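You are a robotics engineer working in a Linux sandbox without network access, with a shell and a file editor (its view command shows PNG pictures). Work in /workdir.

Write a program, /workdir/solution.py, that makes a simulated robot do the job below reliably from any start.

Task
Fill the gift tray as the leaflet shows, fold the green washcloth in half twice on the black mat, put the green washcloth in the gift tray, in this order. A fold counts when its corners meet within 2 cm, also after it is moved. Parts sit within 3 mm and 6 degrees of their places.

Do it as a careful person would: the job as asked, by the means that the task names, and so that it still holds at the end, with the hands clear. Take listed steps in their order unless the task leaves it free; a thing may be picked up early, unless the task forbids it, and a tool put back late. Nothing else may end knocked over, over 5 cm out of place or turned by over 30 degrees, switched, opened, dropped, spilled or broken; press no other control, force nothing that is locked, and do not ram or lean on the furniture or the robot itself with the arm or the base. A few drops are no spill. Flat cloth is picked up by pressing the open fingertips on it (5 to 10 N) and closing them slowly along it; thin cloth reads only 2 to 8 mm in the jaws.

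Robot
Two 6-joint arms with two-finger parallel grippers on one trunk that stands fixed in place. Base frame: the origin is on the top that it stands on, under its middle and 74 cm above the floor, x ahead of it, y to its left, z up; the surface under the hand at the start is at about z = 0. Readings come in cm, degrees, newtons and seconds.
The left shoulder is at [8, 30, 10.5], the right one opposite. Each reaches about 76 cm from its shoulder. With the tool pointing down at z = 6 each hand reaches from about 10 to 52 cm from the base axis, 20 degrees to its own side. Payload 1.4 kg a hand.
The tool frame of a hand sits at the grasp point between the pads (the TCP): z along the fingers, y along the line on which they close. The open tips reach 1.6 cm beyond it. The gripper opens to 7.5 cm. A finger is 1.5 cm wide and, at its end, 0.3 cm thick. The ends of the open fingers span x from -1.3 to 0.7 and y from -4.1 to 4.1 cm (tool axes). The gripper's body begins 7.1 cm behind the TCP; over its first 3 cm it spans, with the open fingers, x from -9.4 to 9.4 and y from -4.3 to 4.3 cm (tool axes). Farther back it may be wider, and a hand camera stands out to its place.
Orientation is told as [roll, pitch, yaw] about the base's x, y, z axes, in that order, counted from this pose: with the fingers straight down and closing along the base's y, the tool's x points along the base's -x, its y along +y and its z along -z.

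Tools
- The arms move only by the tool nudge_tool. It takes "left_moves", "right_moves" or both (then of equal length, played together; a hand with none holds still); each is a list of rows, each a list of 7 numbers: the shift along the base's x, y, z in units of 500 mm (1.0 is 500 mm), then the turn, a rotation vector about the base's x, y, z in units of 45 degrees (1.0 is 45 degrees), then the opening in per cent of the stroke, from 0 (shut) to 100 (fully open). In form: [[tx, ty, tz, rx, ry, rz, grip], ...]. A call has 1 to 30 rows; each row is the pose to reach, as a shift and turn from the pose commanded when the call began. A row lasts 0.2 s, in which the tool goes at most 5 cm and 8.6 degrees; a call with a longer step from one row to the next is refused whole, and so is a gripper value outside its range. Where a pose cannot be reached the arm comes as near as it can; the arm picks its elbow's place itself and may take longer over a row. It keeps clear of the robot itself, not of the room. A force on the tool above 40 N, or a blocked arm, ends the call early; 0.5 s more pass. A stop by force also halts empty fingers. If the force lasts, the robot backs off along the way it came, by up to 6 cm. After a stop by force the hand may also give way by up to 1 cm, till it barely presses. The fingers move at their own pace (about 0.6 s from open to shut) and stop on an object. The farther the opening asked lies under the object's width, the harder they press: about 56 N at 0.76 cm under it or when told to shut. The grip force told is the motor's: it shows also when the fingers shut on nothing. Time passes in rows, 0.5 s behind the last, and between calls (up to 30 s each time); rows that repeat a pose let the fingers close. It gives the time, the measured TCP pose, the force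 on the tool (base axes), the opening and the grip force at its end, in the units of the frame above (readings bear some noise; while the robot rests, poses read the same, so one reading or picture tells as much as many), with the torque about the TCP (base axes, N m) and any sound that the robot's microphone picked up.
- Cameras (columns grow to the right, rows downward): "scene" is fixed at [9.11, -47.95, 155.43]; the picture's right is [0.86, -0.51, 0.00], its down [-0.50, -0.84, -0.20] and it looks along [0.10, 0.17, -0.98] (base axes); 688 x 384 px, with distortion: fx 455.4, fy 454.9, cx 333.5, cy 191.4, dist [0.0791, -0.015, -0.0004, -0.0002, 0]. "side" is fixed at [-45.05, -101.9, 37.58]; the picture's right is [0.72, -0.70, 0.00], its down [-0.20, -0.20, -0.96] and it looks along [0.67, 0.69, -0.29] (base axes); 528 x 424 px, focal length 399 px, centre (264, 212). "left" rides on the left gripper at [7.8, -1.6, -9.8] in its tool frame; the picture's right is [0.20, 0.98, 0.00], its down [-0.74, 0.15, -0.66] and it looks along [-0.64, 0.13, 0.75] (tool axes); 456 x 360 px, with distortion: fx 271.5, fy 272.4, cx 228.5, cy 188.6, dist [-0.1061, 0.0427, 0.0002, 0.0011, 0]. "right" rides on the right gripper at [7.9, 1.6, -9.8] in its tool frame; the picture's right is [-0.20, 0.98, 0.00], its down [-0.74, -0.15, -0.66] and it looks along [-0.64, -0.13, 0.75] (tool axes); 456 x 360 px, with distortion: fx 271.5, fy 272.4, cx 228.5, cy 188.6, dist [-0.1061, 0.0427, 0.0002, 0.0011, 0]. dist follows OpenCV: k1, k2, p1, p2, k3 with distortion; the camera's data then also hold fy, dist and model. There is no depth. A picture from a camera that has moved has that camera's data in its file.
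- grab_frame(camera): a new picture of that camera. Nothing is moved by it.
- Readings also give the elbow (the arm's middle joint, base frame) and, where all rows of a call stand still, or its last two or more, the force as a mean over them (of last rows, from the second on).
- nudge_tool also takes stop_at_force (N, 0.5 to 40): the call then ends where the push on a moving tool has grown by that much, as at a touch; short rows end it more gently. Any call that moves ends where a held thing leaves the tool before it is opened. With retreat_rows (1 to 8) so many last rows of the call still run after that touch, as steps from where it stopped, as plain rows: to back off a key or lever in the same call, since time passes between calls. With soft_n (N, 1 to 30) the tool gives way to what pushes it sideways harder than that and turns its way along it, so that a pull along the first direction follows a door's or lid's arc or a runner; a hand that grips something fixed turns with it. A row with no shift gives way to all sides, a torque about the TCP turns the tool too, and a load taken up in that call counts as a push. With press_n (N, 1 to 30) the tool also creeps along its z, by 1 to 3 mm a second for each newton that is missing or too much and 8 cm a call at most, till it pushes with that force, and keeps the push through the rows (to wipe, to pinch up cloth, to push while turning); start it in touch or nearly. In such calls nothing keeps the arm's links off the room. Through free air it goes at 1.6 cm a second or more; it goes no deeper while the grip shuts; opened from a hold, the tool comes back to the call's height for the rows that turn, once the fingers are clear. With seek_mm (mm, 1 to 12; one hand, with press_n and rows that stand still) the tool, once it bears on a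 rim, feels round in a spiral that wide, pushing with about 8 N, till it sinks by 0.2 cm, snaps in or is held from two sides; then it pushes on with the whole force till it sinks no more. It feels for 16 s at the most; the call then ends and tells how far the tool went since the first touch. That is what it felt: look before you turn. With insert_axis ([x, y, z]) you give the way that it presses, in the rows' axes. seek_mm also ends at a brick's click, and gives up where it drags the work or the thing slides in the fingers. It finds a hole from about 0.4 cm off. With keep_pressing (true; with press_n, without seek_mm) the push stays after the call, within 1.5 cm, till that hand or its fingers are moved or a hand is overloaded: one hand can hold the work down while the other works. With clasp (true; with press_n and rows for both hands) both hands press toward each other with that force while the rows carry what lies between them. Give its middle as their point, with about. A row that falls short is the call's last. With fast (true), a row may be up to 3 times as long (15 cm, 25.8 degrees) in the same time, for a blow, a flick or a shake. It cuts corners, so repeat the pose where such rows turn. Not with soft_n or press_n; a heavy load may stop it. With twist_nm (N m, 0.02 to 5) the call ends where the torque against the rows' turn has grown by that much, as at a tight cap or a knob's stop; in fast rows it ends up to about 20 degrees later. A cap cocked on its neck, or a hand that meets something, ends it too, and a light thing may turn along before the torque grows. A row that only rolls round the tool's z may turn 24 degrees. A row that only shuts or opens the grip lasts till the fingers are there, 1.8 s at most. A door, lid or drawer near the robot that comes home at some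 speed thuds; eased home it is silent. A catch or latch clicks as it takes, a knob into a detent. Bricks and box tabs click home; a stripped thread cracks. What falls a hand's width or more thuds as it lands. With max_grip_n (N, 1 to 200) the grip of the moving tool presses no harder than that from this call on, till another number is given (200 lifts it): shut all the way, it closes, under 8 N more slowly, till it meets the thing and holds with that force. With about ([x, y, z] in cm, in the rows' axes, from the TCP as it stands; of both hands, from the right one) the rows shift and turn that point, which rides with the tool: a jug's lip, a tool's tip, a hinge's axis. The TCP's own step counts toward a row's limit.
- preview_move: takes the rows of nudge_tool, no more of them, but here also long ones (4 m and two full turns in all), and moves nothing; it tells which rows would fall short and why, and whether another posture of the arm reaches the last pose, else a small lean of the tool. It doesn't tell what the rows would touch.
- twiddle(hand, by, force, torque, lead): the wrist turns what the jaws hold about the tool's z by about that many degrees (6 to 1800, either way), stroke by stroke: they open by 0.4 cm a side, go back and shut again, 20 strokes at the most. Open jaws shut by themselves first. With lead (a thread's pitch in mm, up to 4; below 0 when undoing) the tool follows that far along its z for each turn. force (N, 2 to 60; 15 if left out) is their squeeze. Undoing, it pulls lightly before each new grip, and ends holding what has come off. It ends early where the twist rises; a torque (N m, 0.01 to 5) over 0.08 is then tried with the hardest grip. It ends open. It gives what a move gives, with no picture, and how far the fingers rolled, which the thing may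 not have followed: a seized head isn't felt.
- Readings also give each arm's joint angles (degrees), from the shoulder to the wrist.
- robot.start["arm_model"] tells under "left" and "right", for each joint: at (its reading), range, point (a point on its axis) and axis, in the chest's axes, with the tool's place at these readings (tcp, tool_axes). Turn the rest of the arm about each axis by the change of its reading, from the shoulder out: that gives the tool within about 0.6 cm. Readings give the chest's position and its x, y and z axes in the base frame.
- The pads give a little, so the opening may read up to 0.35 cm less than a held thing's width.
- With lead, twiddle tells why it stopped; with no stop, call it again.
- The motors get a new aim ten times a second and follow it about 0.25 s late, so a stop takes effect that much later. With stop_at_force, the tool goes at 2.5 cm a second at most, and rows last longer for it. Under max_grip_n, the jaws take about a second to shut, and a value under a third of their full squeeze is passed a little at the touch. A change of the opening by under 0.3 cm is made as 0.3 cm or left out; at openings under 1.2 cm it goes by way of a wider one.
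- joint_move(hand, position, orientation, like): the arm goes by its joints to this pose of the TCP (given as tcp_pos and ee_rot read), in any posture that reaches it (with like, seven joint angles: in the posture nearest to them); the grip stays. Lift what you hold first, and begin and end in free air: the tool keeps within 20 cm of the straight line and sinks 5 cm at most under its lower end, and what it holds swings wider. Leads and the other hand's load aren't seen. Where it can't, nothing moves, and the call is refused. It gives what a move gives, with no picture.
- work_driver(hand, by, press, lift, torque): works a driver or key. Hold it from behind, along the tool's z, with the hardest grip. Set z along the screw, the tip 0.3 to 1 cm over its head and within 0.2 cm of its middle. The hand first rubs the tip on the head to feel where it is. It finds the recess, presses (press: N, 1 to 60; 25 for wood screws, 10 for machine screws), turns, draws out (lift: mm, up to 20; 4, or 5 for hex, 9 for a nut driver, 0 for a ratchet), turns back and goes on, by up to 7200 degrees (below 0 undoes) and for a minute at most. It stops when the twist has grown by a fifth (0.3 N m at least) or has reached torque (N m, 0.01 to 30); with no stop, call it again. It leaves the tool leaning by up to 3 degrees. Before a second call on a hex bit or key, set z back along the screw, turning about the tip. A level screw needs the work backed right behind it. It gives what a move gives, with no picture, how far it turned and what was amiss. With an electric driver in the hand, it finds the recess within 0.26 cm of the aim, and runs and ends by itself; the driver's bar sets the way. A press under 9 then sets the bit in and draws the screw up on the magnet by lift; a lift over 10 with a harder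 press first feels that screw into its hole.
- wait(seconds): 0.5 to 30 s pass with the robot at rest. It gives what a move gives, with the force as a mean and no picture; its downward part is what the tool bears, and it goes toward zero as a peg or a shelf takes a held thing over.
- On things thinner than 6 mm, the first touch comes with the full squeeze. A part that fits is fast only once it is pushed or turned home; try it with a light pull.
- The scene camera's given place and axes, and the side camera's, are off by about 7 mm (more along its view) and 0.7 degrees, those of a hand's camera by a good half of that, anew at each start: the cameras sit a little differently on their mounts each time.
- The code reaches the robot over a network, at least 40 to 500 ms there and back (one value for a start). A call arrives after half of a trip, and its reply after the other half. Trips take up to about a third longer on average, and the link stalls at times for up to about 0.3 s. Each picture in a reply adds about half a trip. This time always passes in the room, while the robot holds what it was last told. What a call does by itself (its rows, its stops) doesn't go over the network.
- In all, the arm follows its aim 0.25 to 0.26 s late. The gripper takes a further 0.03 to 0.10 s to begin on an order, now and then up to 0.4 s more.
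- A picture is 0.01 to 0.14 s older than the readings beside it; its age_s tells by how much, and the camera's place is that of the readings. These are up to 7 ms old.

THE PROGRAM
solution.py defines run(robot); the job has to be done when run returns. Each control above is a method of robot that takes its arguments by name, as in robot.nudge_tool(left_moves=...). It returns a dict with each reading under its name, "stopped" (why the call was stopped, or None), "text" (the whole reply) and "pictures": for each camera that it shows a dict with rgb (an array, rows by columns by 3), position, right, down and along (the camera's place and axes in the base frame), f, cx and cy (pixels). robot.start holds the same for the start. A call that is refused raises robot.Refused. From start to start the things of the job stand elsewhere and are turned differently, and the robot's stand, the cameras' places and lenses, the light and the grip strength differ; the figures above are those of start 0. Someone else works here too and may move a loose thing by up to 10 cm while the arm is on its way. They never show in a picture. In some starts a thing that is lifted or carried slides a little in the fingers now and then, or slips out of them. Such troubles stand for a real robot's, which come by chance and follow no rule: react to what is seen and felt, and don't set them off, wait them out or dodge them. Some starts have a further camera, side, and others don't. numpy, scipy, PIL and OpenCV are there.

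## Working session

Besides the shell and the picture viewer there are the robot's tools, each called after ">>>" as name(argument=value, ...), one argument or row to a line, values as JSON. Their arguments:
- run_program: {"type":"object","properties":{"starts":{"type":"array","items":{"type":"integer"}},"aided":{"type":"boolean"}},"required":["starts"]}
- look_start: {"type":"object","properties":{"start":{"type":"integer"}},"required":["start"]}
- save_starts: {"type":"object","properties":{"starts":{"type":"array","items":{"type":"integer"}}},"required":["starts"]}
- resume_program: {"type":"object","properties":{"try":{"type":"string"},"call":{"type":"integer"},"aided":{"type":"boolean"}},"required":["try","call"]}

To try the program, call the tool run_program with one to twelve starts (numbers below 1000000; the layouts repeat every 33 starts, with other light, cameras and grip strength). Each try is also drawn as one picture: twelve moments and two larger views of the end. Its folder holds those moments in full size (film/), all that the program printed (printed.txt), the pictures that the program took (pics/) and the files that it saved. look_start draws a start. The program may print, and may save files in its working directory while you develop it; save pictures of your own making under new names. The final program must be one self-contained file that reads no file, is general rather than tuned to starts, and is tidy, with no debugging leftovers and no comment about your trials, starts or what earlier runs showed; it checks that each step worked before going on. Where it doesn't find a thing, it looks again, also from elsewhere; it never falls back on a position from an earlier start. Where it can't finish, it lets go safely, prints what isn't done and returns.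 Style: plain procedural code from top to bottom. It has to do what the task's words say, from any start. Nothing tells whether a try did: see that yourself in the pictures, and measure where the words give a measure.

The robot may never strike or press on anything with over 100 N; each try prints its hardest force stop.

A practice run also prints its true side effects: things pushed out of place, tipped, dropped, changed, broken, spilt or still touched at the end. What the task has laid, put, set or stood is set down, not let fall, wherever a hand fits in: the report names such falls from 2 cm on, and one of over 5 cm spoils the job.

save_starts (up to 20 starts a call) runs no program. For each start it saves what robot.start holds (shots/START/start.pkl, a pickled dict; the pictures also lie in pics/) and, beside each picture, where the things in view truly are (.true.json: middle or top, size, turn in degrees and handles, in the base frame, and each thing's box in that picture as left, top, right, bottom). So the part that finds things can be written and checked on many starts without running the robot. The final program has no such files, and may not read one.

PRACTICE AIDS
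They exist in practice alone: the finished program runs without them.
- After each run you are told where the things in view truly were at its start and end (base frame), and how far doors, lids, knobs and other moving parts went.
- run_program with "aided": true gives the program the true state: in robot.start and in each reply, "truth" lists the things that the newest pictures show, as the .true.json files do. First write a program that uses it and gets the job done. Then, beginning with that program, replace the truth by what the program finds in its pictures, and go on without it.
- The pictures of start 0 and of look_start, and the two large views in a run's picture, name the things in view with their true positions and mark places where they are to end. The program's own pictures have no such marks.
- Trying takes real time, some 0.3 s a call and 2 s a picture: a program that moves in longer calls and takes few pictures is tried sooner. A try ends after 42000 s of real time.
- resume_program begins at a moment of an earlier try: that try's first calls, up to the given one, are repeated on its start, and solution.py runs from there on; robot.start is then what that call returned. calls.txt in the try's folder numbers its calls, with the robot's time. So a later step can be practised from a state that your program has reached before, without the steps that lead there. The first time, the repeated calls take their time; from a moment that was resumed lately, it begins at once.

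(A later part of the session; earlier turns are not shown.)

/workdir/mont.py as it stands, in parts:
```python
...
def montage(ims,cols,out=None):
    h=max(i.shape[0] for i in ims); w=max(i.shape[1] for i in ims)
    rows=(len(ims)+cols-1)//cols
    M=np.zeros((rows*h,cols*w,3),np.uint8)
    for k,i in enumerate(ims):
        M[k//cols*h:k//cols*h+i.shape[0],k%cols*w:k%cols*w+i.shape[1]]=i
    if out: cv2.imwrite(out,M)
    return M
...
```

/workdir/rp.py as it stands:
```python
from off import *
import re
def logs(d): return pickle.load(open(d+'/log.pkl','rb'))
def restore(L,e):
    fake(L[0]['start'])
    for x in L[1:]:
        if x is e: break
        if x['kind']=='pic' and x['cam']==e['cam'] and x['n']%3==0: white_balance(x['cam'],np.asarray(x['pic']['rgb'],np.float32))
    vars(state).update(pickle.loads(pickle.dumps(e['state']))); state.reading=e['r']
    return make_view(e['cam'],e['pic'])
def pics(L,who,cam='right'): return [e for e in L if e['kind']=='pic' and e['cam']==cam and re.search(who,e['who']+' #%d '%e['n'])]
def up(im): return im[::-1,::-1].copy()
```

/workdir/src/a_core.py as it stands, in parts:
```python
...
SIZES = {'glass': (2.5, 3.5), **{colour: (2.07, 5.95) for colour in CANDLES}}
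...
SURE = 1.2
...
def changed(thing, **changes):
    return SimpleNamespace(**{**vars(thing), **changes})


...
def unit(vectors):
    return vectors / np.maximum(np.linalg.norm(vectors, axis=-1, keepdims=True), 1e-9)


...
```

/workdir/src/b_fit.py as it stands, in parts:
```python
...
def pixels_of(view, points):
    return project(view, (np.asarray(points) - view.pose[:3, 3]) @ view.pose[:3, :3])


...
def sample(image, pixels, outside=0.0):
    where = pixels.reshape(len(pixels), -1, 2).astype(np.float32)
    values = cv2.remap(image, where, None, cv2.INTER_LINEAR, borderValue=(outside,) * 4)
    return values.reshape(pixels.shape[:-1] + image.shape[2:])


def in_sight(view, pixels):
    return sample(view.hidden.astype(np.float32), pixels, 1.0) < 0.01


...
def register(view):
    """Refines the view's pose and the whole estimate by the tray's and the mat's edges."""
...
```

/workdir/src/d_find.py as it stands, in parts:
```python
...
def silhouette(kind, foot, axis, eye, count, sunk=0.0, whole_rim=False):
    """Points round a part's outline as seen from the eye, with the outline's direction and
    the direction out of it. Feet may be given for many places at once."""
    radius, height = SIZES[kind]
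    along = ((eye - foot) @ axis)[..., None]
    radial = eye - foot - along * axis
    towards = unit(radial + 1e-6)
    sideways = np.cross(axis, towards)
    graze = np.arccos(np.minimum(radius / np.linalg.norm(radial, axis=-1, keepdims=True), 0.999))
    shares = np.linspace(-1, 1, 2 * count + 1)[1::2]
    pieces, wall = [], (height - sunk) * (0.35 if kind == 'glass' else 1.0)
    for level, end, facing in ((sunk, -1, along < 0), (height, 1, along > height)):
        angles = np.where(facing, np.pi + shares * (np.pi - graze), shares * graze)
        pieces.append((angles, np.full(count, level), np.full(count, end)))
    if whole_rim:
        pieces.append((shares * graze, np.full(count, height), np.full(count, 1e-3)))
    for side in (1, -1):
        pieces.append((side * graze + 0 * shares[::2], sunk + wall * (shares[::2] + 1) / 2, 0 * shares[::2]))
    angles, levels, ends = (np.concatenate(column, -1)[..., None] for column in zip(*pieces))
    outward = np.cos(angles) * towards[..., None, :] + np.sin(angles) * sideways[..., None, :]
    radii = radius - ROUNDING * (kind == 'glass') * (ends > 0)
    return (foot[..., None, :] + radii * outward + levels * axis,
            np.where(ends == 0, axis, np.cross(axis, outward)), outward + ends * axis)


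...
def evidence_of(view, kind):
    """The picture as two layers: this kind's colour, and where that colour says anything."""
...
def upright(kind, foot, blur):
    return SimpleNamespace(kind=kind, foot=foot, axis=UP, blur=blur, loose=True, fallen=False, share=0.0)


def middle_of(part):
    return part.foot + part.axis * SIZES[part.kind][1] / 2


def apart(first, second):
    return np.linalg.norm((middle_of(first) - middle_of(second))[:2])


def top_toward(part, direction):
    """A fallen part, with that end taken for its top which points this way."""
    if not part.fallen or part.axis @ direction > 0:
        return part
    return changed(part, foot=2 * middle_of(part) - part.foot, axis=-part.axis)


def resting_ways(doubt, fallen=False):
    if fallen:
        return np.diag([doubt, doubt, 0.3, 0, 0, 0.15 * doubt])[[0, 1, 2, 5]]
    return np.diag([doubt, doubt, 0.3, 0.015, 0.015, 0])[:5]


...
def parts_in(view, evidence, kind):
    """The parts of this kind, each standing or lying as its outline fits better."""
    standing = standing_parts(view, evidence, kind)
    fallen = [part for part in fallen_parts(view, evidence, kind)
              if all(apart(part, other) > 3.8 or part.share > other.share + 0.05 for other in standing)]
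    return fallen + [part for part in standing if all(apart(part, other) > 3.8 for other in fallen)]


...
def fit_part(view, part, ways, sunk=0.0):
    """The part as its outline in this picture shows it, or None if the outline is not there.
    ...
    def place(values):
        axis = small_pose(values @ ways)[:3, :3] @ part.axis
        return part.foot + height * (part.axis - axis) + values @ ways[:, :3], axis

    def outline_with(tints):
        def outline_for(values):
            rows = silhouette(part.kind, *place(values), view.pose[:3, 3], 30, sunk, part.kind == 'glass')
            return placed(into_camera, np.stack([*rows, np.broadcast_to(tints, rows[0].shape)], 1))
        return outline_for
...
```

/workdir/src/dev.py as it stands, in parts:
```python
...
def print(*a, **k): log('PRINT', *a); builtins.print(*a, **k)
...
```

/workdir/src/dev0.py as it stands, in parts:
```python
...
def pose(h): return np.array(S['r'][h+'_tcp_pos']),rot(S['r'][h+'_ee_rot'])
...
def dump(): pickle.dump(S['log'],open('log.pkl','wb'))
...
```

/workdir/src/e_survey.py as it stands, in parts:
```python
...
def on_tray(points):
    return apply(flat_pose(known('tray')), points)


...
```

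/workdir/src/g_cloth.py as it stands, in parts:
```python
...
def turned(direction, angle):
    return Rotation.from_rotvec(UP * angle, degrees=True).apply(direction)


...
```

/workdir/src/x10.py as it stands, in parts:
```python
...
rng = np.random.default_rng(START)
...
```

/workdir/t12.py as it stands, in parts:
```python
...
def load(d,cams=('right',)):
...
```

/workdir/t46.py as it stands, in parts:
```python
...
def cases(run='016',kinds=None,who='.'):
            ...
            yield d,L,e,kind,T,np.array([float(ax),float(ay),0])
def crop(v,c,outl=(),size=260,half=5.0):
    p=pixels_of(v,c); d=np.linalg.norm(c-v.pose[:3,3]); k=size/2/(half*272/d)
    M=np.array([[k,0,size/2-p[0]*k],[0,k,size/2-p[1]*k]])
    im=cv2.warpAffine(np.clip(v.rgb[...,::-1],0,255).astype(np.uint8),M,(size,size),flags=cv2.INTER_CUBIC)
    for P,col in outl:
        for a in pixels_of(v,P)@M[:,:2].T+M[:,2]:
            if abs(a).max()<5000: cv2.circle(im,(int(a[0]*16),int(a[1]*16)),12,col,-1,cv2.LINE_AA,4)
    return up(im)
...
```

View /workdir/v/a.png

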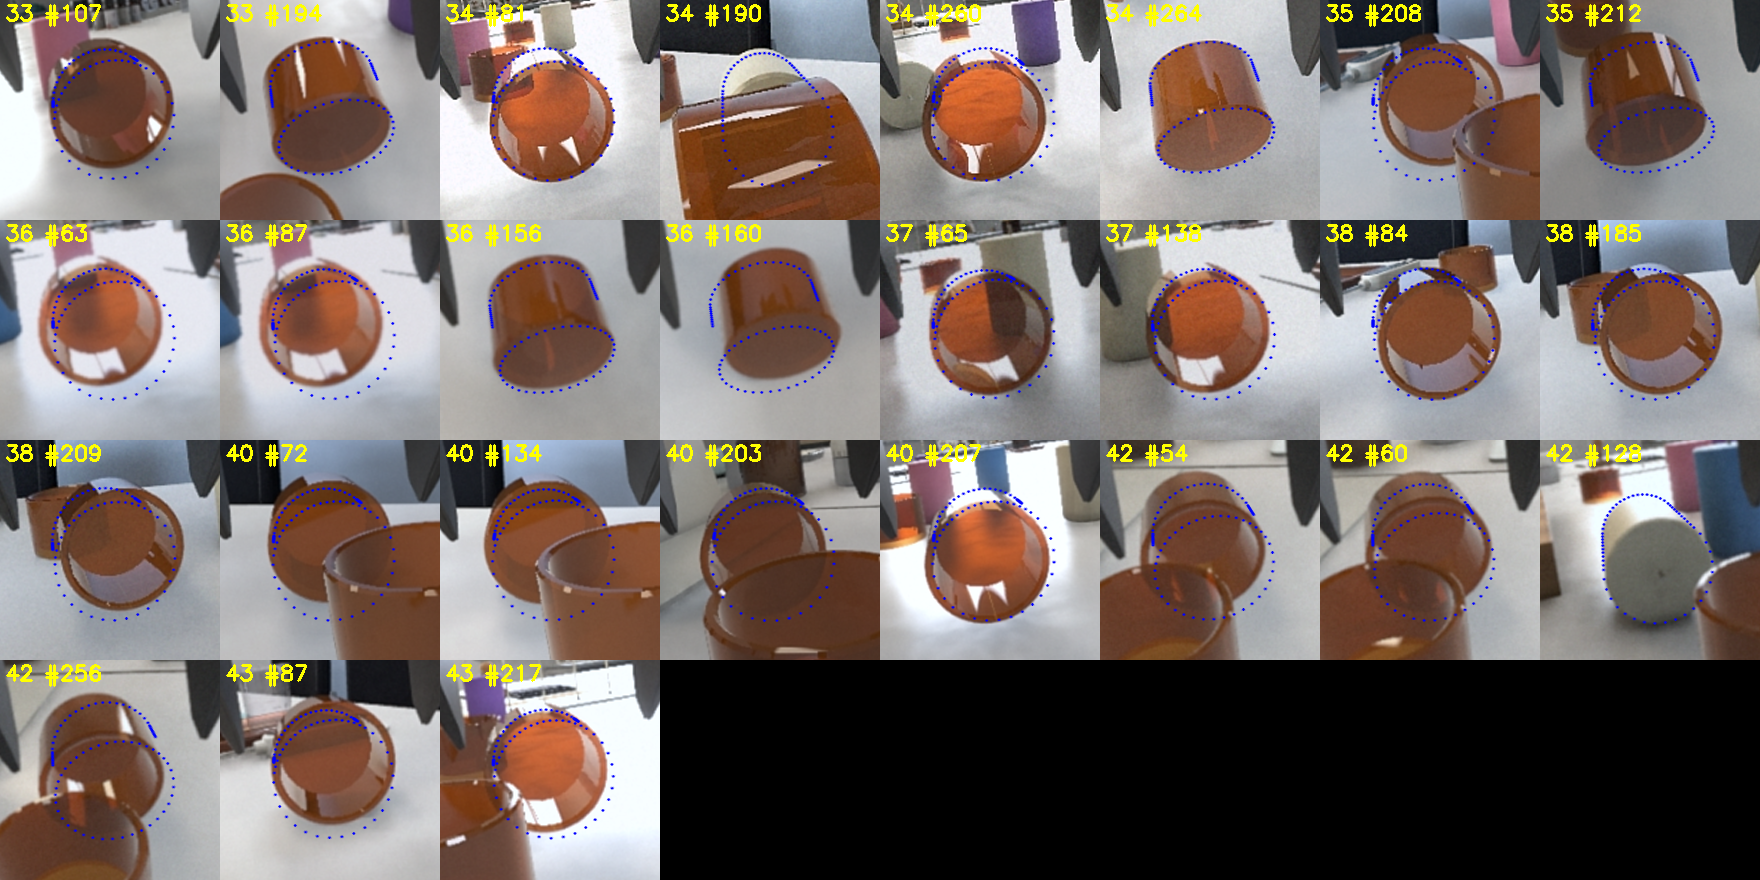

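```bash
cd /workdir && cat > t47.py <<'E'
# collects views of fallen parts: fitted part with the true top, into fallen.pkl
from t46 import *
D=[]
for d,L,e,kind,T,top in cases(sys.argv[1]):
    v=restore(L,e); reg=register(v); r,h=SIZES[kind]
    if len(T)>1: continue
    t=T[0]; c=np.array(t['centre']); dy=30*(int(d.split('start')[1])%33 in(13,19,24))
    c=on_tray(c-[28.8,-32+dy,0]); c[2]=r
    p=pixels_of(v,c)
    if not(30<p[0]<426 and 30<p[1]<330 and in_sight(v,p[None,None])[0,0]) or np.linalg.norm(c-v.pose[:3,3])>36: continue
    D.append(dict(s=d[-2:],n=e['n'],who=e['who'],kind=kind,view=v,c=c,top=top,yaw=t['yaw'],state=pickle.dumps({k:x for k,x in vars(state).items() if k not in('robot','reading','greys')})))
pickle.dump(D,open('fallen%s.pkl'%sys.argv[1],'wb')); print(len(D))
E
python3 t47.py 016; ls -la fallen016.pkl; cat > t48.py <<'E'
from t46 import *
D=pickle.load(open('fallen016.pkl','rb'))
for sign in (1,-1):
    ims=[]; seen={}
    for x in D:
        if (x['kind']=='glass')!=(sys.argv[1]=='glass'): continue
        v=x['view']; o=v.pose[:3,3]-x['c']; a=np.degrees(np.arccos(sign*unit(o)@x['top'])); key=(x['s'],np.round(o/5).tobytes())
        if 25<a<62 and key not in seen and np.linalg.norm(o)<28:
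            seen[key]=1; ims.append(lab(crop(v,x['c'],(),200,4.2),'%s #%d a%.0f d%.0f'%(x['s'],x['n'],a,np.linalg.norm(o))))
    print(len(ims)); montage(ims[:27],9,'v/%s.png'%'ab'[sign<0])
E
python3 t48.py glass
```

```text
-rw-r--r-- 1 agent agent 1230646170 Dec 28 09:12 fallen016.pklbash:  8441 Killed                     python3 t47.py 016
Traceback (most recent call last):
  File "/workdir/t48.py", line 2, in <module>
    D=pickle.load(open('fallen016.pkl','rb'))
EOFError: Ran out of input
```

View /workdir/v/a.png

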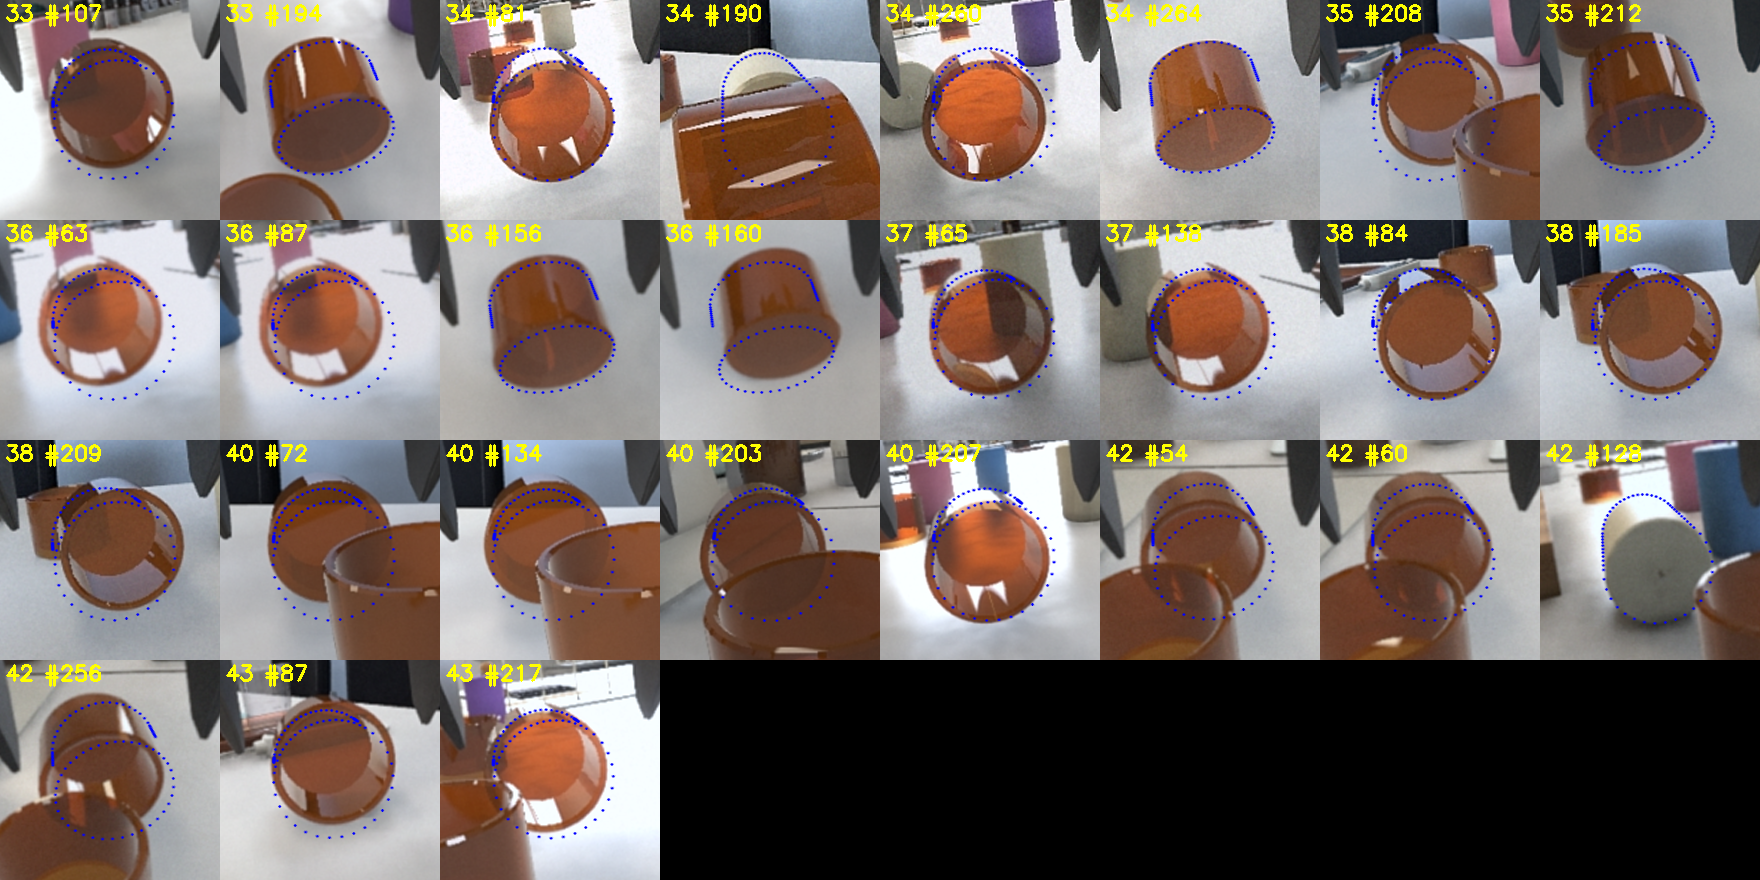

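View /workdir/v/b.png

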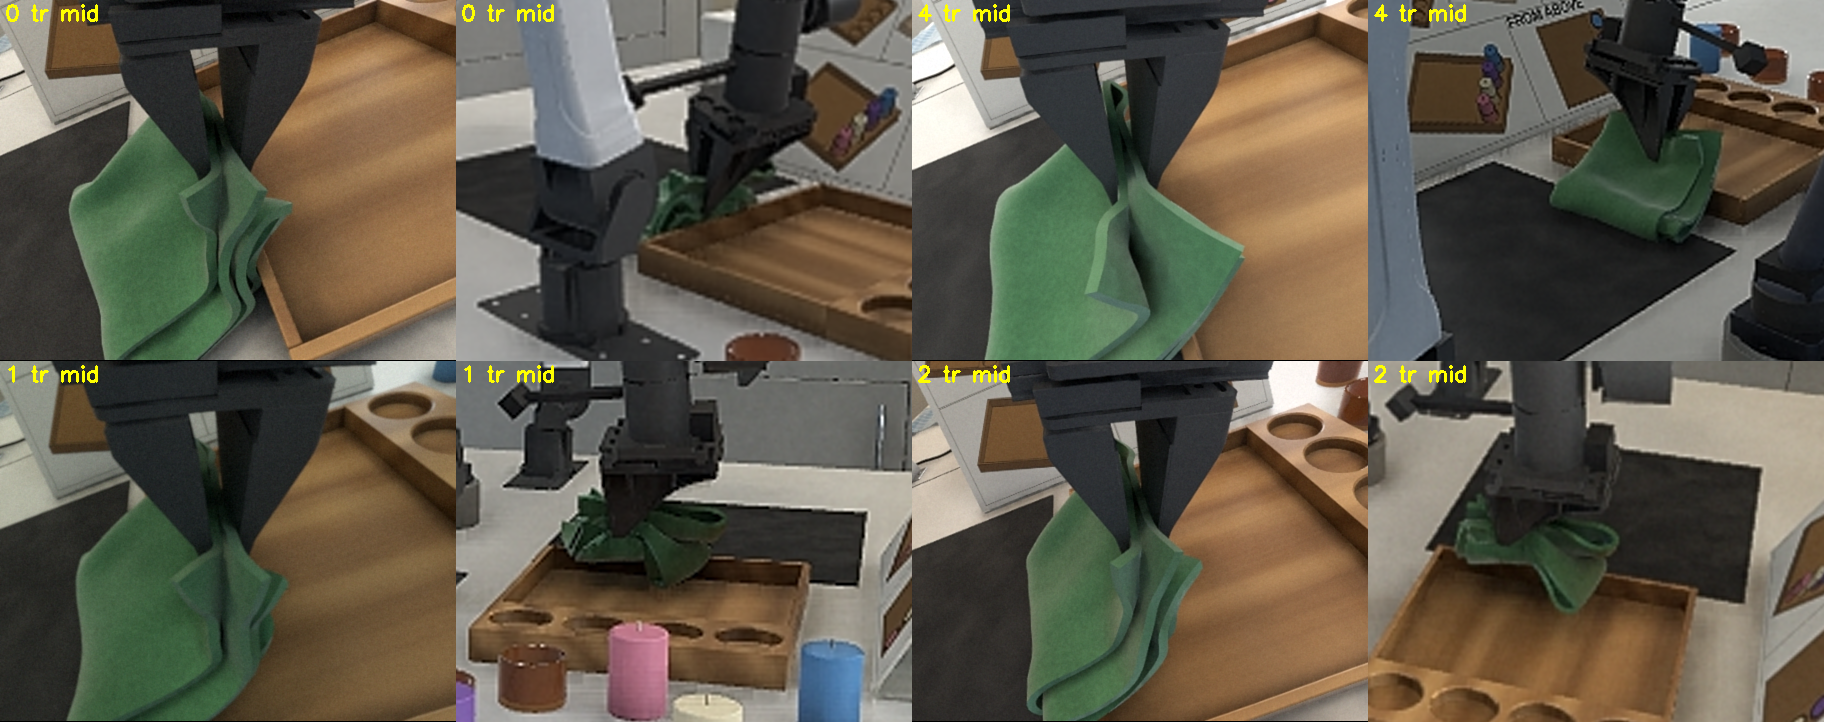

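```bash
cd /workdir && rm -f fallen016.pkl v/a.png v/b.png; free -g | head -2; df -h /workdir | tail -1; python3 - <<'E'
s=open('t47.py').read()
s=s.replace("    D.append(dict(","    key=(d,kind,np.round((v.pose[:3,3]-c)/2.5).tobytes(),np.round(c/3).tobytes())\n    if key in seen: continue\n    seen[key]=1; v.rgb=np.clip(v.rgb,0,255).round().astype(np.uint8); v.hsv=None; v.fit=None\n    D.append(dict(").replace("D=[]","D=[]; seen={}")
open('t47.py','w').write(s)
s=open('t46.py').read()
s=s.replace("def crop(","""def load(x):
    vars(state).update(pickle.loads(x['state'])); v=changed(x['view'],rgb=x['view'].rgb.astype(np.float32))
    v.hsv=cv2.cvtColor(cv2.GaussianBlur(v.rgb,(0,0),0.7)/255,cv2.COLOR_RGB2HSV); return v
def crop(""")
open('t46.py','w').write(s)
E
python3 t47.py 016 && python3 t48.py glass
```

```text
               total        used        free      shared  buff/cache   available
Mem:               3           0           3           0           0           3
/dev/vda        252G  7.4G   74G  10% /
445
27
17
```

View /workdir/v/a.png

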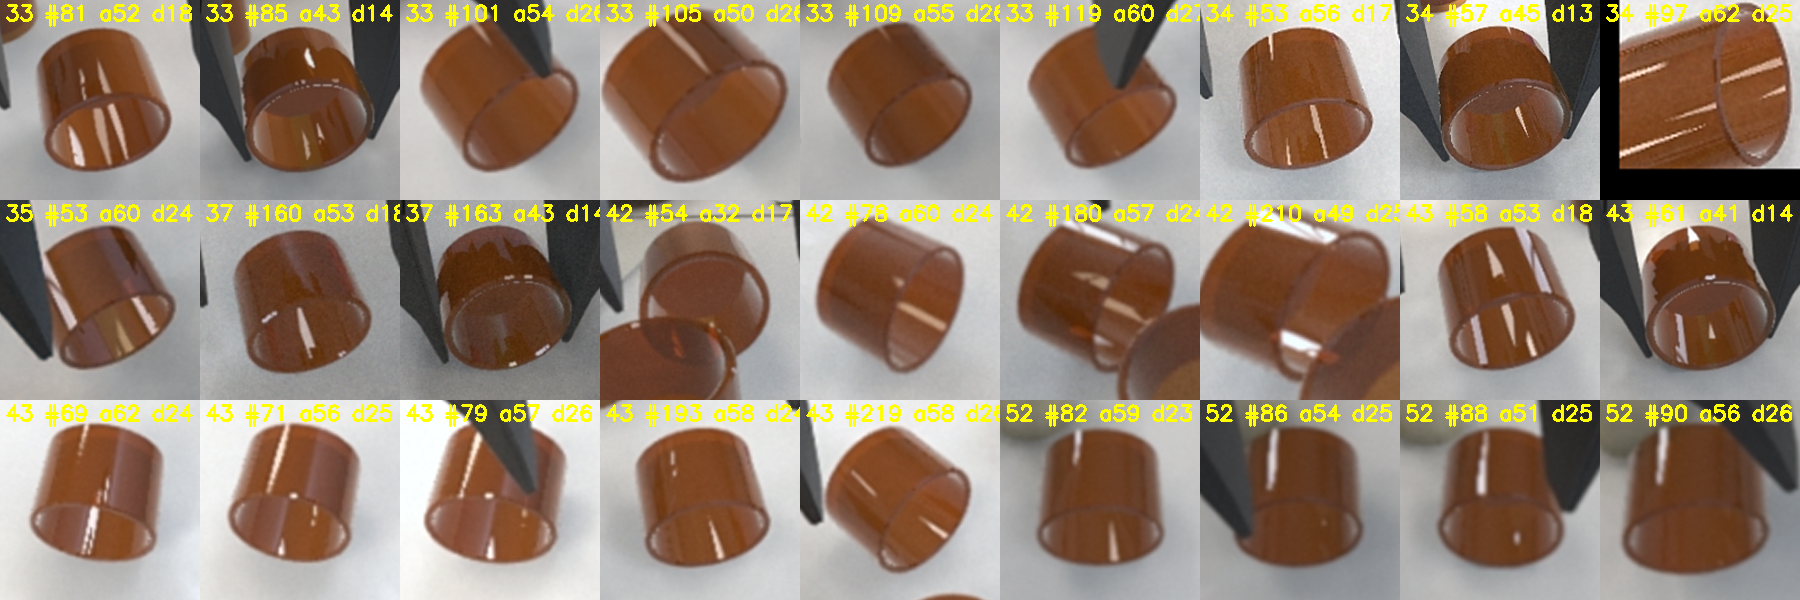

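View /workdir/v/b.png

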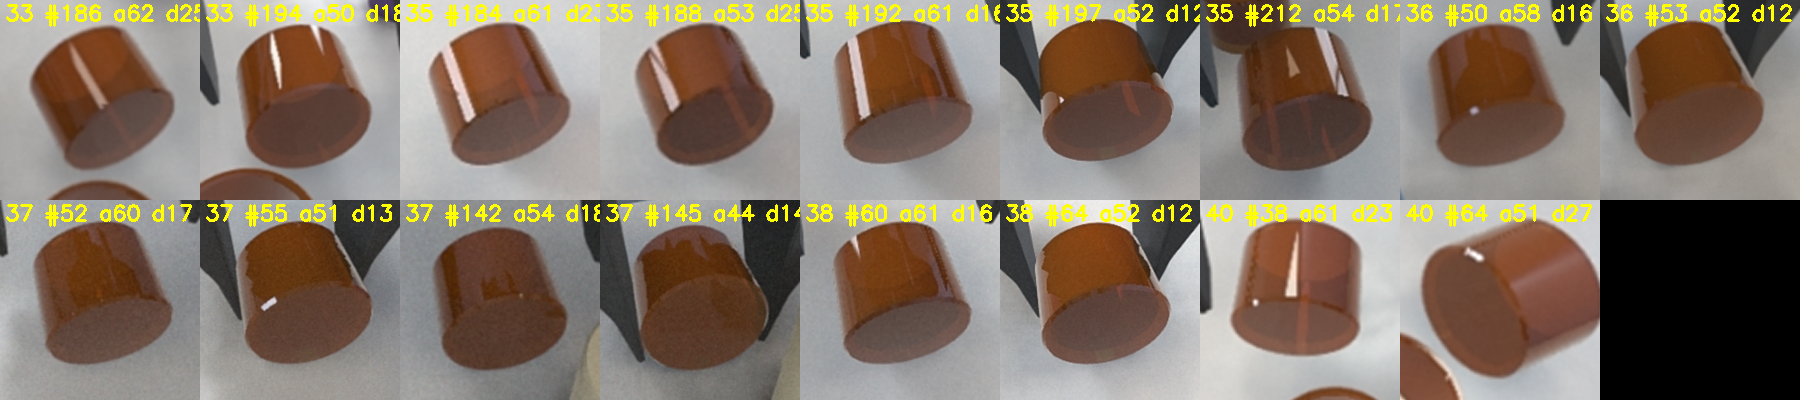

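```bash
cd /workdir && python3 - <<'E'
def sub(p,a,b,n=1):
    s=open(p).read(); assert s.count(a)>=1,(p,a); assert n==0 or s.count(a)==n,(p,a,s.count(a)); open(p,'w').write(s.replace(a,b))
P='src/d_find.py'
sub(P,"pieces, wall = [], (height - sunk) * (0.35 if kind == 'glass' else 1.0)","pieces, wall = [], (height - sunk) * (0.35 if kind == 'glass' and abs(axis[2]) > 0.1 else 1.0)")
sub(P,"rows = silhouette(part.kind, *place(values), view.pose[:3, 3], 30, sunk, part.kind == 'glass')","rows = silhouette(part.kind, *place(values), view.pose[:3, 3], 30, sunk,\n                              part.kind == 'glass' and not part.fallen)")
E
cat > t49.py <<'E'
# fits of fallen parts from a perturbed guess; stores them
from t46 import *
D=pickle.load(open('fallen016.pkl','rb')); rng=np.random.default_rng(0); R=[]
for x in D:
    v=load(x); kind=x['kind']; r,h=SIZES[kind]; o=v.pose[:3,3]-x['c']
    a=turned(x['top'],rng.normal()*4); c=x['c']-(kind!='glass')*.4*x['top']
    p=changed(upright(kind,c+np.r_[rng.normal(size=2)*.3,0]-a*h/2,.5),axis=a,fallen=True)
    f=fit_part(v,p,resting_ways(1.0,True)); ang=np.degrees(np.arccos(unit(o)@x['top']))
    ev=evidence_of(v,kind); F=[q for q in parts_in(v,ev,kind) if apart(q,p)<3.5]
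    R.append(dict(f=f,ang=ang,d=np.linalg.norm(o),p=p,found=F[0] if F else None,c=c))
pickle.dump(R,open('fits016.pkl','wb'))
for g in (True,False):
  for lo,hi in((0,30),(30,45),(45,65),(65,91)):
    for dl,dh in((0,15),(15,21),(21,40)):
        S=[(x,r) for x,r in zip(D,R) if (x['kind']=='glass')==g and lo<=min(r['ang'],180-r['ang'])<hi and dl<=r['d']<dh]
        if not S: continue
        ok=[(x,r) for x,r in S if r['f']]
        print('glass' if g else 'candle',lo,hi,'d',dl,dh,len(S),'fit',len(ok),'share',np.percentile([r['f'].share for x,r in ok] or [0],[10,50]),'err',np.percentile([np.linalg.norm((middle_of(r['f'])-r['c'])[:2]) for x,r in ok] or [0],[50,90]),
          'found fallen',sum(bool(r['found'] and r['found'].fallen) for x,r in S),'as sure standing',[(x['s'],x['n']) for x,r in S if r['found'] and not r['found'].fallen and r['found'].blur<SURE])
E
time python3 t49.py
```

```text
glass 0 30 d 0 15 11 fit 9 share [0.62 0.77] err [0.48 1.44] found fallen 0 as sure standing []
glass 0 30 d 15 21 35 fit 23 share [0.63 0.73] err [0.34 0.58] found fallen 7 as sure standing []
glass 30 45 d 0 15 4 fit 3 share [0.75 0.83] err [0.22 0.24] found fallen 1 as sure standing []
glass 30 45 d 15 21 3 fit 2 share [0.65 0.68] err [0.35 0.41] found fallen 0 as sure standing []
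glass 30 45 d 21 40 5 fit 5 share [0.68 0.75] err [0.57 0.61] found fallen 1 as sure standing []
glass 45 65 d 0 15 5 fit 4 share [0.85 0.87] err [0.22 0.36] found fallen 4 as sure standing []
glass 45 65 d 15 21 16 fit 16 share [0.63 0.68] err [0.22 0.29] found fallen 2 as sure standing []
glass 45 65 d 21 40 46 fit 46 share [0.72 0.85] err [0.43 0.68] found fallen 18 as sure standing []
glass 65 91 d 0 15 5 fit 5 share [0.67 0.75] err [0.41 0.56] found fallen 1 as sure standing []
glass 65 91 d 15 21 5 fit 5 share [0.73 0.8 ] err [0.38 0.46] found fallen 4 as sure standing []
glass 65 91 d 21 40 98 fit 98 share [0.74 0.81] err [0.4  0.64] found fallen 76 as sure standing []
candle 0 30 d 0 15 20 fit 19 share [0.68 0.77] err [0.41 0.69] found fallen 0 as sure standing []
candle 0 30 d 15 21 38 fit 35 share [0.81 0.96] err [0.28 0.43] found fallen 24 as sure standing []
candle 0 30 d 21 40 1 fit 1 share [1. 1.] err [0.29 0.29] found fallen 1 as sure standing []
candle 30 45 d 0 15 7 fit 7 share [0.91 1.  ] err [0.22 0.32] found fallen 3 as sure standing []
candle 45 65 d 0 15 8 fit 7 share [0.78 0.8 ] err [0.22 0.36] found fallen 5 as sure standing []
candle 45 65 d 15 21 15 fit 15 share [0.88 0.97] err [0.21 0.31] found fallen 15 as sure standing []
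candle 45 65 d 21 40 13 fit 13 share [0.94 1.  ] err [0.22 0.31] found fallen 13 as sure standing []
candle 65 91 d 0 15 13 fit 12 share [0.79 0.91] err [0.26 0.34] found fallen 11 as sure standing []
candle 65 91 d 15 21 13 fit 13 share [0.83 0.89] err [0.18 0.35] found fallen 12 as sure standing []
candle 65 91 d 21 40 84 fit 84 share [0.87 0.94] err [0.19 0.3 ] found fallen 83 as sure standing []
real	2m53.948s
user	2m54.396s
sys	0m20.696s
```

```bash
cd /workdir && cat > t50.py <<'E'
from t46 import *
D=pickle.load(open('fallen016.pkl','rb')); R=pickle.load(open('fits016.pkl','rb')); ims=[]
for x,r in zip(D,R):
    if x['kind']=='glass' and r['f'] and 45<r['ang']<135 and 15<r['d']<22:
        v=x['view']; f=r['f']; ims.append(lab(crop(v,middle_of(f),[(silhouette('glass',f.foot,f.axis,v.pose[:3,3],20)[0],(0,255,0))],360,3.8),'%s #%d %.2f z%.2f'%(x['s'],x['n'],f.share,f.foot[2])))
print(len(ims)); montage(ims[::2][:10],5,'v/a.png')
E
python3 t50.py
```

```text
24
```

View /workdir/v/a.png

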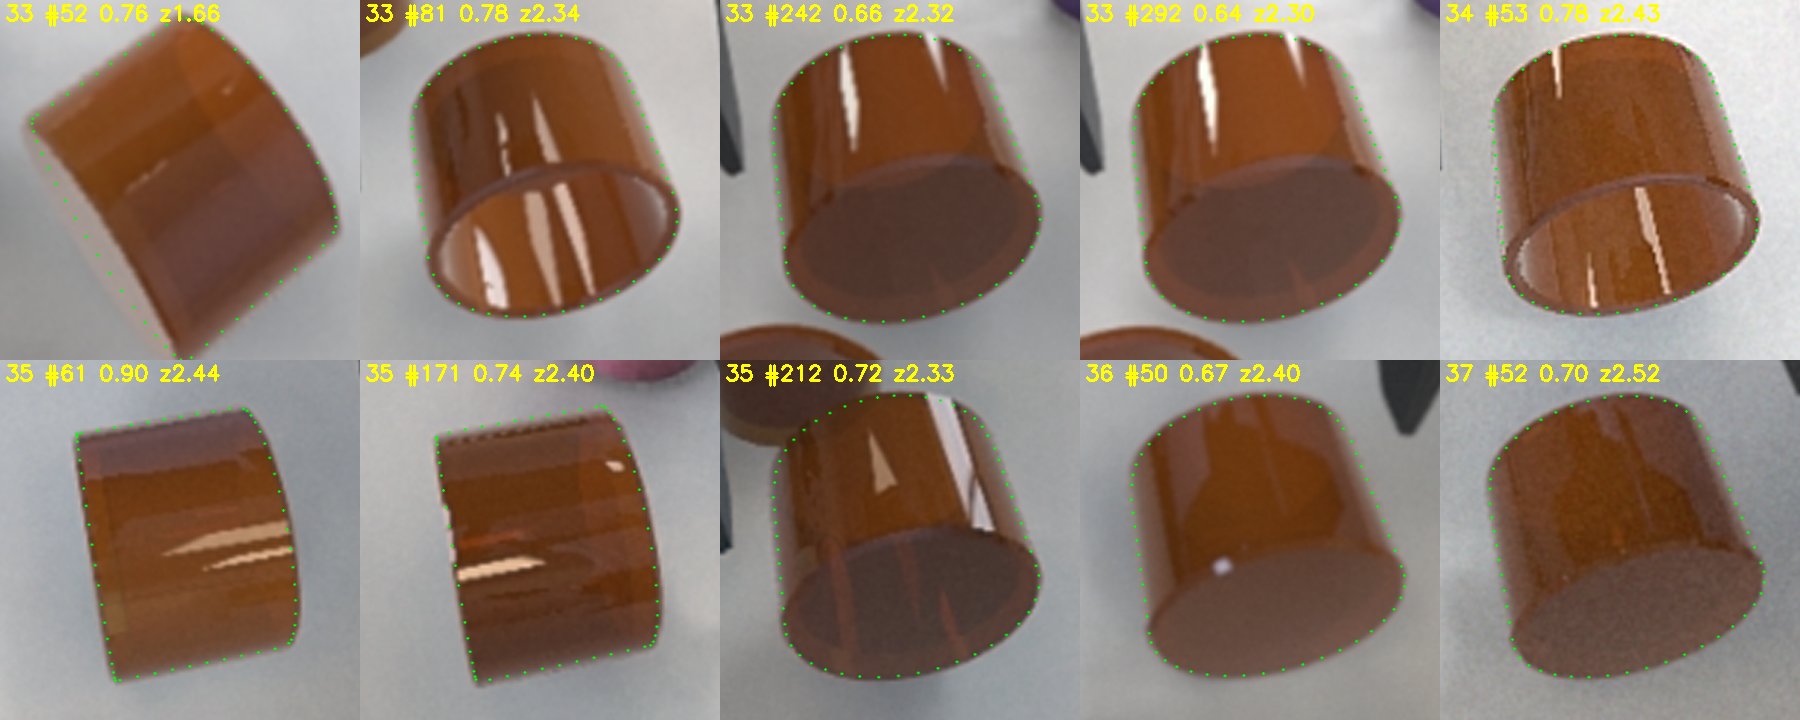

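```bash
cd /workdir && cat > t51.py <<'E'
from t46 import *
D=pickle.load(open('fallen016.pkl','rb')); R=pickle.load(open('fits016.pkl','rb'))
def near_end(v,f):
    p=top_toward(f,v.pose[:3,3]-middle_of(f)); return p,p.foot+p.axis*SIZES[p.kind][1]
def glass_cue(v,f):
    p,end=near_end(v,f); side=unit(np.cross(p.axis,v.pose[:3,3]-end)); upw=np.cross(side,p.axis)
    ang=np.radians(np.r_[np.arange(-30,31,10),180+np.arange(-30,31,10)])[:,None,None]; rad=np.arange(1.2,2.55,.1)[:,None]
    pts=end+rad*(np.cos(ang)*side+np.sin(ang)*upw)
    return sample(v.rgb,pixels_of(v,pts))
rows={True:[],False:[]}
for x,r in zip(D,R):
    a=min(r['ang'],180-r['ang'])
    if x['kind']=='glass' and r['f'] and 35<a<68 and r['d']<26:
        v=load(x); c=glass_cue(v,r['f']); b=c[...,2]; prof=np.median(b,0)
        inner=b[:,7:11].max(1); rim=b[:,10:13].min(1); core=np.median(b[:,:3]); lev=np.median(c.mean(-1))
        rows[r['ang']<90].append((x['s'],x['n'],int(a),int(r['d']),prof.round().astype(int),np.array([np.median(inner-rim),np.median(inner)-core,lev])))
for k in rows:
    print('TOP' if k else 'FOOT')
    for o in rows[k]: print(*o)
E
python3 t51.py
```

```text
TOP
33 81 51 17 [ 32  35  66  96  57  60  62  67  72  83 101  65  56 104] [47.48 68.18 94.58]
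33 85 42 14 [27 33 36 42 45 47 57 64 70 64 45 48 52 53] [27.01 56.38 76.05]
33 93 64 23 [ 39  39  39  42  44  48  53  60  67  80  81  85  89 108] [ 3.31 42.27 91.45]
33 101 53 25 [38 40 41 42 45 55 60 65 72 86 93 82 69 93] [25.54 53.03 86.62]
34 53 56 16 [ 40  42  43  44  55  59  65  69  78  91  86  79  71 133] [44.51 71.41 90.68]
34 97 61 24 [ 37  37  42  46  45  51  56  66  79  94  91  80  82 148] [24.38 59.11 91.41]
35 39 63 22 [69 68 68 96 74 56 52 53 57 66 73 71 72 94] [ 9.97 13.96 85.62]
35 45 65 22 [ 82 103  75  64  57  51  48  49  53  64  69  67  72  88] [ 5.28 -7.52 81.68]
35 53 60 24 [ 72 106  90  64  56  50  50  52  57  64  72  65  64  86] [10.26  0.33 82.77]
35 55 62 24 [118  86  70  68  63  58  52  54  56  65  67  71  68  95] [10.53 -5.58 83.11]
37 160 53 17 [37 38 35 35 35 39 44 47 53 61 78 58 52 85] [26.32 41.53 68.85]
37 163 43 13 [35 38 41 42 42 42 46 52 58 73 70 40 42 57] [39.23 40.94 61.78]
38 195 66 25 [45 44 44 43 45 46 49 49 53 63 66 69 73 83] [ 1.24 23.02 71.83]
39 41 67 22 [ 45  48  52  50  46  47  49  52  59  68  74  79  86 106] [ 0.   28.86 84.4 ]
41 113 65 23 [30 26 24 29 35 35 38 51 63 75 62 61 70 99] [15.42 51.05 72.83]
42 40 65 22 [39 49 49 50 50 53 54 57 66 75 81 76 75 81] [15.67 36.53 86.36]
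42 78 60 23 [ 53  55  57  59  61  64  67  73  90  92  92  90  84 111] [20.03 40.98 95.48]
42 180 57 23 [45 51 47 45 47 47 52 51 63 74 80 68 67 72] [24.24 40.68 79.65]
42 194 57 24 [50 52 51 48 49 51 52 59 65 78 86 80 71 77] [14.41 34.84 86.25]
42 200 62 24 [45 50 54 54 49 49 48 53 59 74 84 82 84 89] [ 5.89 34.33 85.  ]
42 210 49 25 [41 43 53 60 60 61 68 73 80 89 96 86 59 69] [39.69 59.45 86.64]
43 58 52 18 [38 39 40 54 73 56 60 63 72 82 92 71 61 87] [41.16 61.43 85.79]
43 69 61 23 [ 44  42  42  43  48  60  67  72  81  94  97  99  96 128] [12.98 56.06 94.66]
43 71 56 24 [ 47  44  44  46  52  62  69  76  86 104 110  98  86 127] [30.21 65.76 95.66]
43 193 58 24 [ 33  32  41  47  47  53  61  68  76  87  92  85  78 104] [22.82 57.3  89.31]
43 199 64 24 [ 34  42  55  51  49  48  49  52  63  72  79  80  83 107] [ 4.62 35.27 84.61]
52 76 63 22 [ 39  37  39  39  41  42  48  53  65  73  79  79  86 109] [ 1.94 39.45 77.31]
52 78 63 22 [48 37 35 36 36 40 43 48 56 65 71 69 70 90] [ 3.62 35.66 69.03]
52 82 58 22 [39 38 35 34 37 46 51 58 65 76 81 80 78 99] [11.04 43.47 77.08]
52 86 54 24 [35 34 31 33 35 38 44 49 56 61 59 58 76 71] [ 4.25 30.73 66.49]
52 88 51 25 [32 32 33 37 42 50 56 63 71 79 84 73 71 91] [18.94 54.   77.73]
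52 90 55 25 [32 33 35 38 38 39 45 53 63 75 83 69 67 94] [15.56 50.1  72.77]
FOOT
33 46 63 24 [ 80  80  80  81  81  81  80  80  80  79  78  79  97 126] [  0.18   0.77 101.8 ]
33 186 61 24 [69 68 67 68 68 67 67 69 68 68 67 67 72 97] [ 0.7   0.02 80.31]
33 194 49 17 [52 52 53 53 53 52 53 54 53 53 53 53 56 90] [ 0.95  1.85 69.88]
33 242 49 17 [46 46 46 46 46 46 46 46 46 46 45 46 49 83] [ 0.58  0.59 62.04]
33 248 54 17 [ 61  62  61  61  61  62  63  62  61  61  61  61  65 102] [ 0.89  1.06 77.77]
33 292 50 17 [56 57 56 56 56 56 56 57 57 57 57 56 60 95] [ 1.76  0.97 74.32]
33 298 53 17 [54 55 55 54 54 54 54 55 55 54 54 55 57 91] [ 1.14  0.61 69.68]
35 182 64 22 [ 81  80  80  79  80  80  80  80  80  81  82  81  88 113] [ 0.8   1.62 91.47]
35 184 60 22 [ 74  74  74  73  74  73  73  73  74  74  74  74  81 111] [ 1.26 -0.14 87.48]
35 188 53 25 [50 50 49 49 49 48 49 50 50 51 51 51 57 86] [ 1.02  1.82 64.13]
35 192 61 15 [ 78  77  77  77  77  77  78  77  78  78  78  78  85 113] [ 1.28  0.3  88.94]
35 197 52 11 [ 60  60  59  60  59  60  59  60  60  61  60  60  66 122] [ 1.57  1.49 74.74]
35 212 53 17 [50 50 50 51 49 50 49 50 49 51 52 51 53 72] [ 1.5   1.62 62.21]
35 216 53 16 [46 47 46 46 45 46 46 46 46 46 46 46 47 65] [ 0.88  0.43 57.28]
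36 50 58 16 [59 59 60 60 60 61 60 61 61 61 62 62 68 90] [ 0.91  2.74 78.37]
36 53 51 12 [52 53 53 53 52 54 53 53 54 54 55 55 60 90] [ 1.29  3.19 74.19]
37 32 64 24 [ 72  73  73  71  72  71  70  71  72  71  71  72  81 105] [ 3.29  1.73 86.78]
37 52 59 16 [61 62 62 63 63 62 63 61 63 63 64 62 68 98] [ 4.03  3.92 78.58]
37 55 50 12 [ 51  52  52  51  52  51  53  53  51  51  53  52  60 100] [ 4.42  2.84 71.87]
37 142 54 18 [42 43 41 41 41 41 41 40 40 41 41 42 45 73] [ 3.07  1.18 61.16]
37 145 43 13 [38 36 36 38 35 38 38 37 37 40 41 46 47 50] [ 3.43  6.27 60.25]
38 56 64 23 [ 95  94  93  94  95  94  94  93  94  94  93  94 102 134] [  2.47   1.18 105.99]
38 60 61 16 [ 74  75  75  75  73  75  74  74  74  74  74  76  79 118] [ 2.41  1.13 85.74]
38 64 52 12 [ 65  66  65  66  66  66  65  65  67  66  66  68  75 138] [ 1.58  2.19 81.69]
40 38 60 22 [ 71  71  70  70  70  71  71  71  72  71  71  71  75 110] [ 1.58  2.34 91.3 ]
40 40 64 23 [ 82  82  81  81  82  83  82  82  82  81  81  81  88 112] [ 0.71  0.3  99.3 ]
40 48 60 24 [ 71  71  71  71  71  71  71  71  71  71  71  72  83 120] [ 0.67  0.87 91.78]
43 43 65 24 [107 105 105 105 105 105 106 105 105 105 105 105 114 143] [  0.86  -0.25 124.36]
```

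```bash
cd /workdir && cat > t52.py <<'E'
from t46 import *
D=pickle.load(open('fallen016.pkl','rb')); R=pickle.load(open('fits016.pkl','rb')); ims=[]
for x,r in sorted(zip(D,R),key=lambda a:(a[1]['ang']>90,a[0]['kind'])):
    a=min(r['ang'],180-r['ang'])
    if x['kind']!='glass' and r['f'] and 30<a<67 and 12<r['d']<27:
        v=x['view']; p=top_toward(r['f'],v.pose[:3,3]-middle_of(r['f'])); end=p.foot+p.axis*5.95
        ims.append(lab(crop(v,end,[(np.array([end,end+.8*p.axis]),(0,255,0))],180,2.8),'%s %s a%d d%d'%(x['s'],'T' if r['ang']<90 else 'F',a,r['d'])))
print(len(ims)); montage(ims[:40],10,'v/a.png')
E
python3 t52.py
```

```text
44
```

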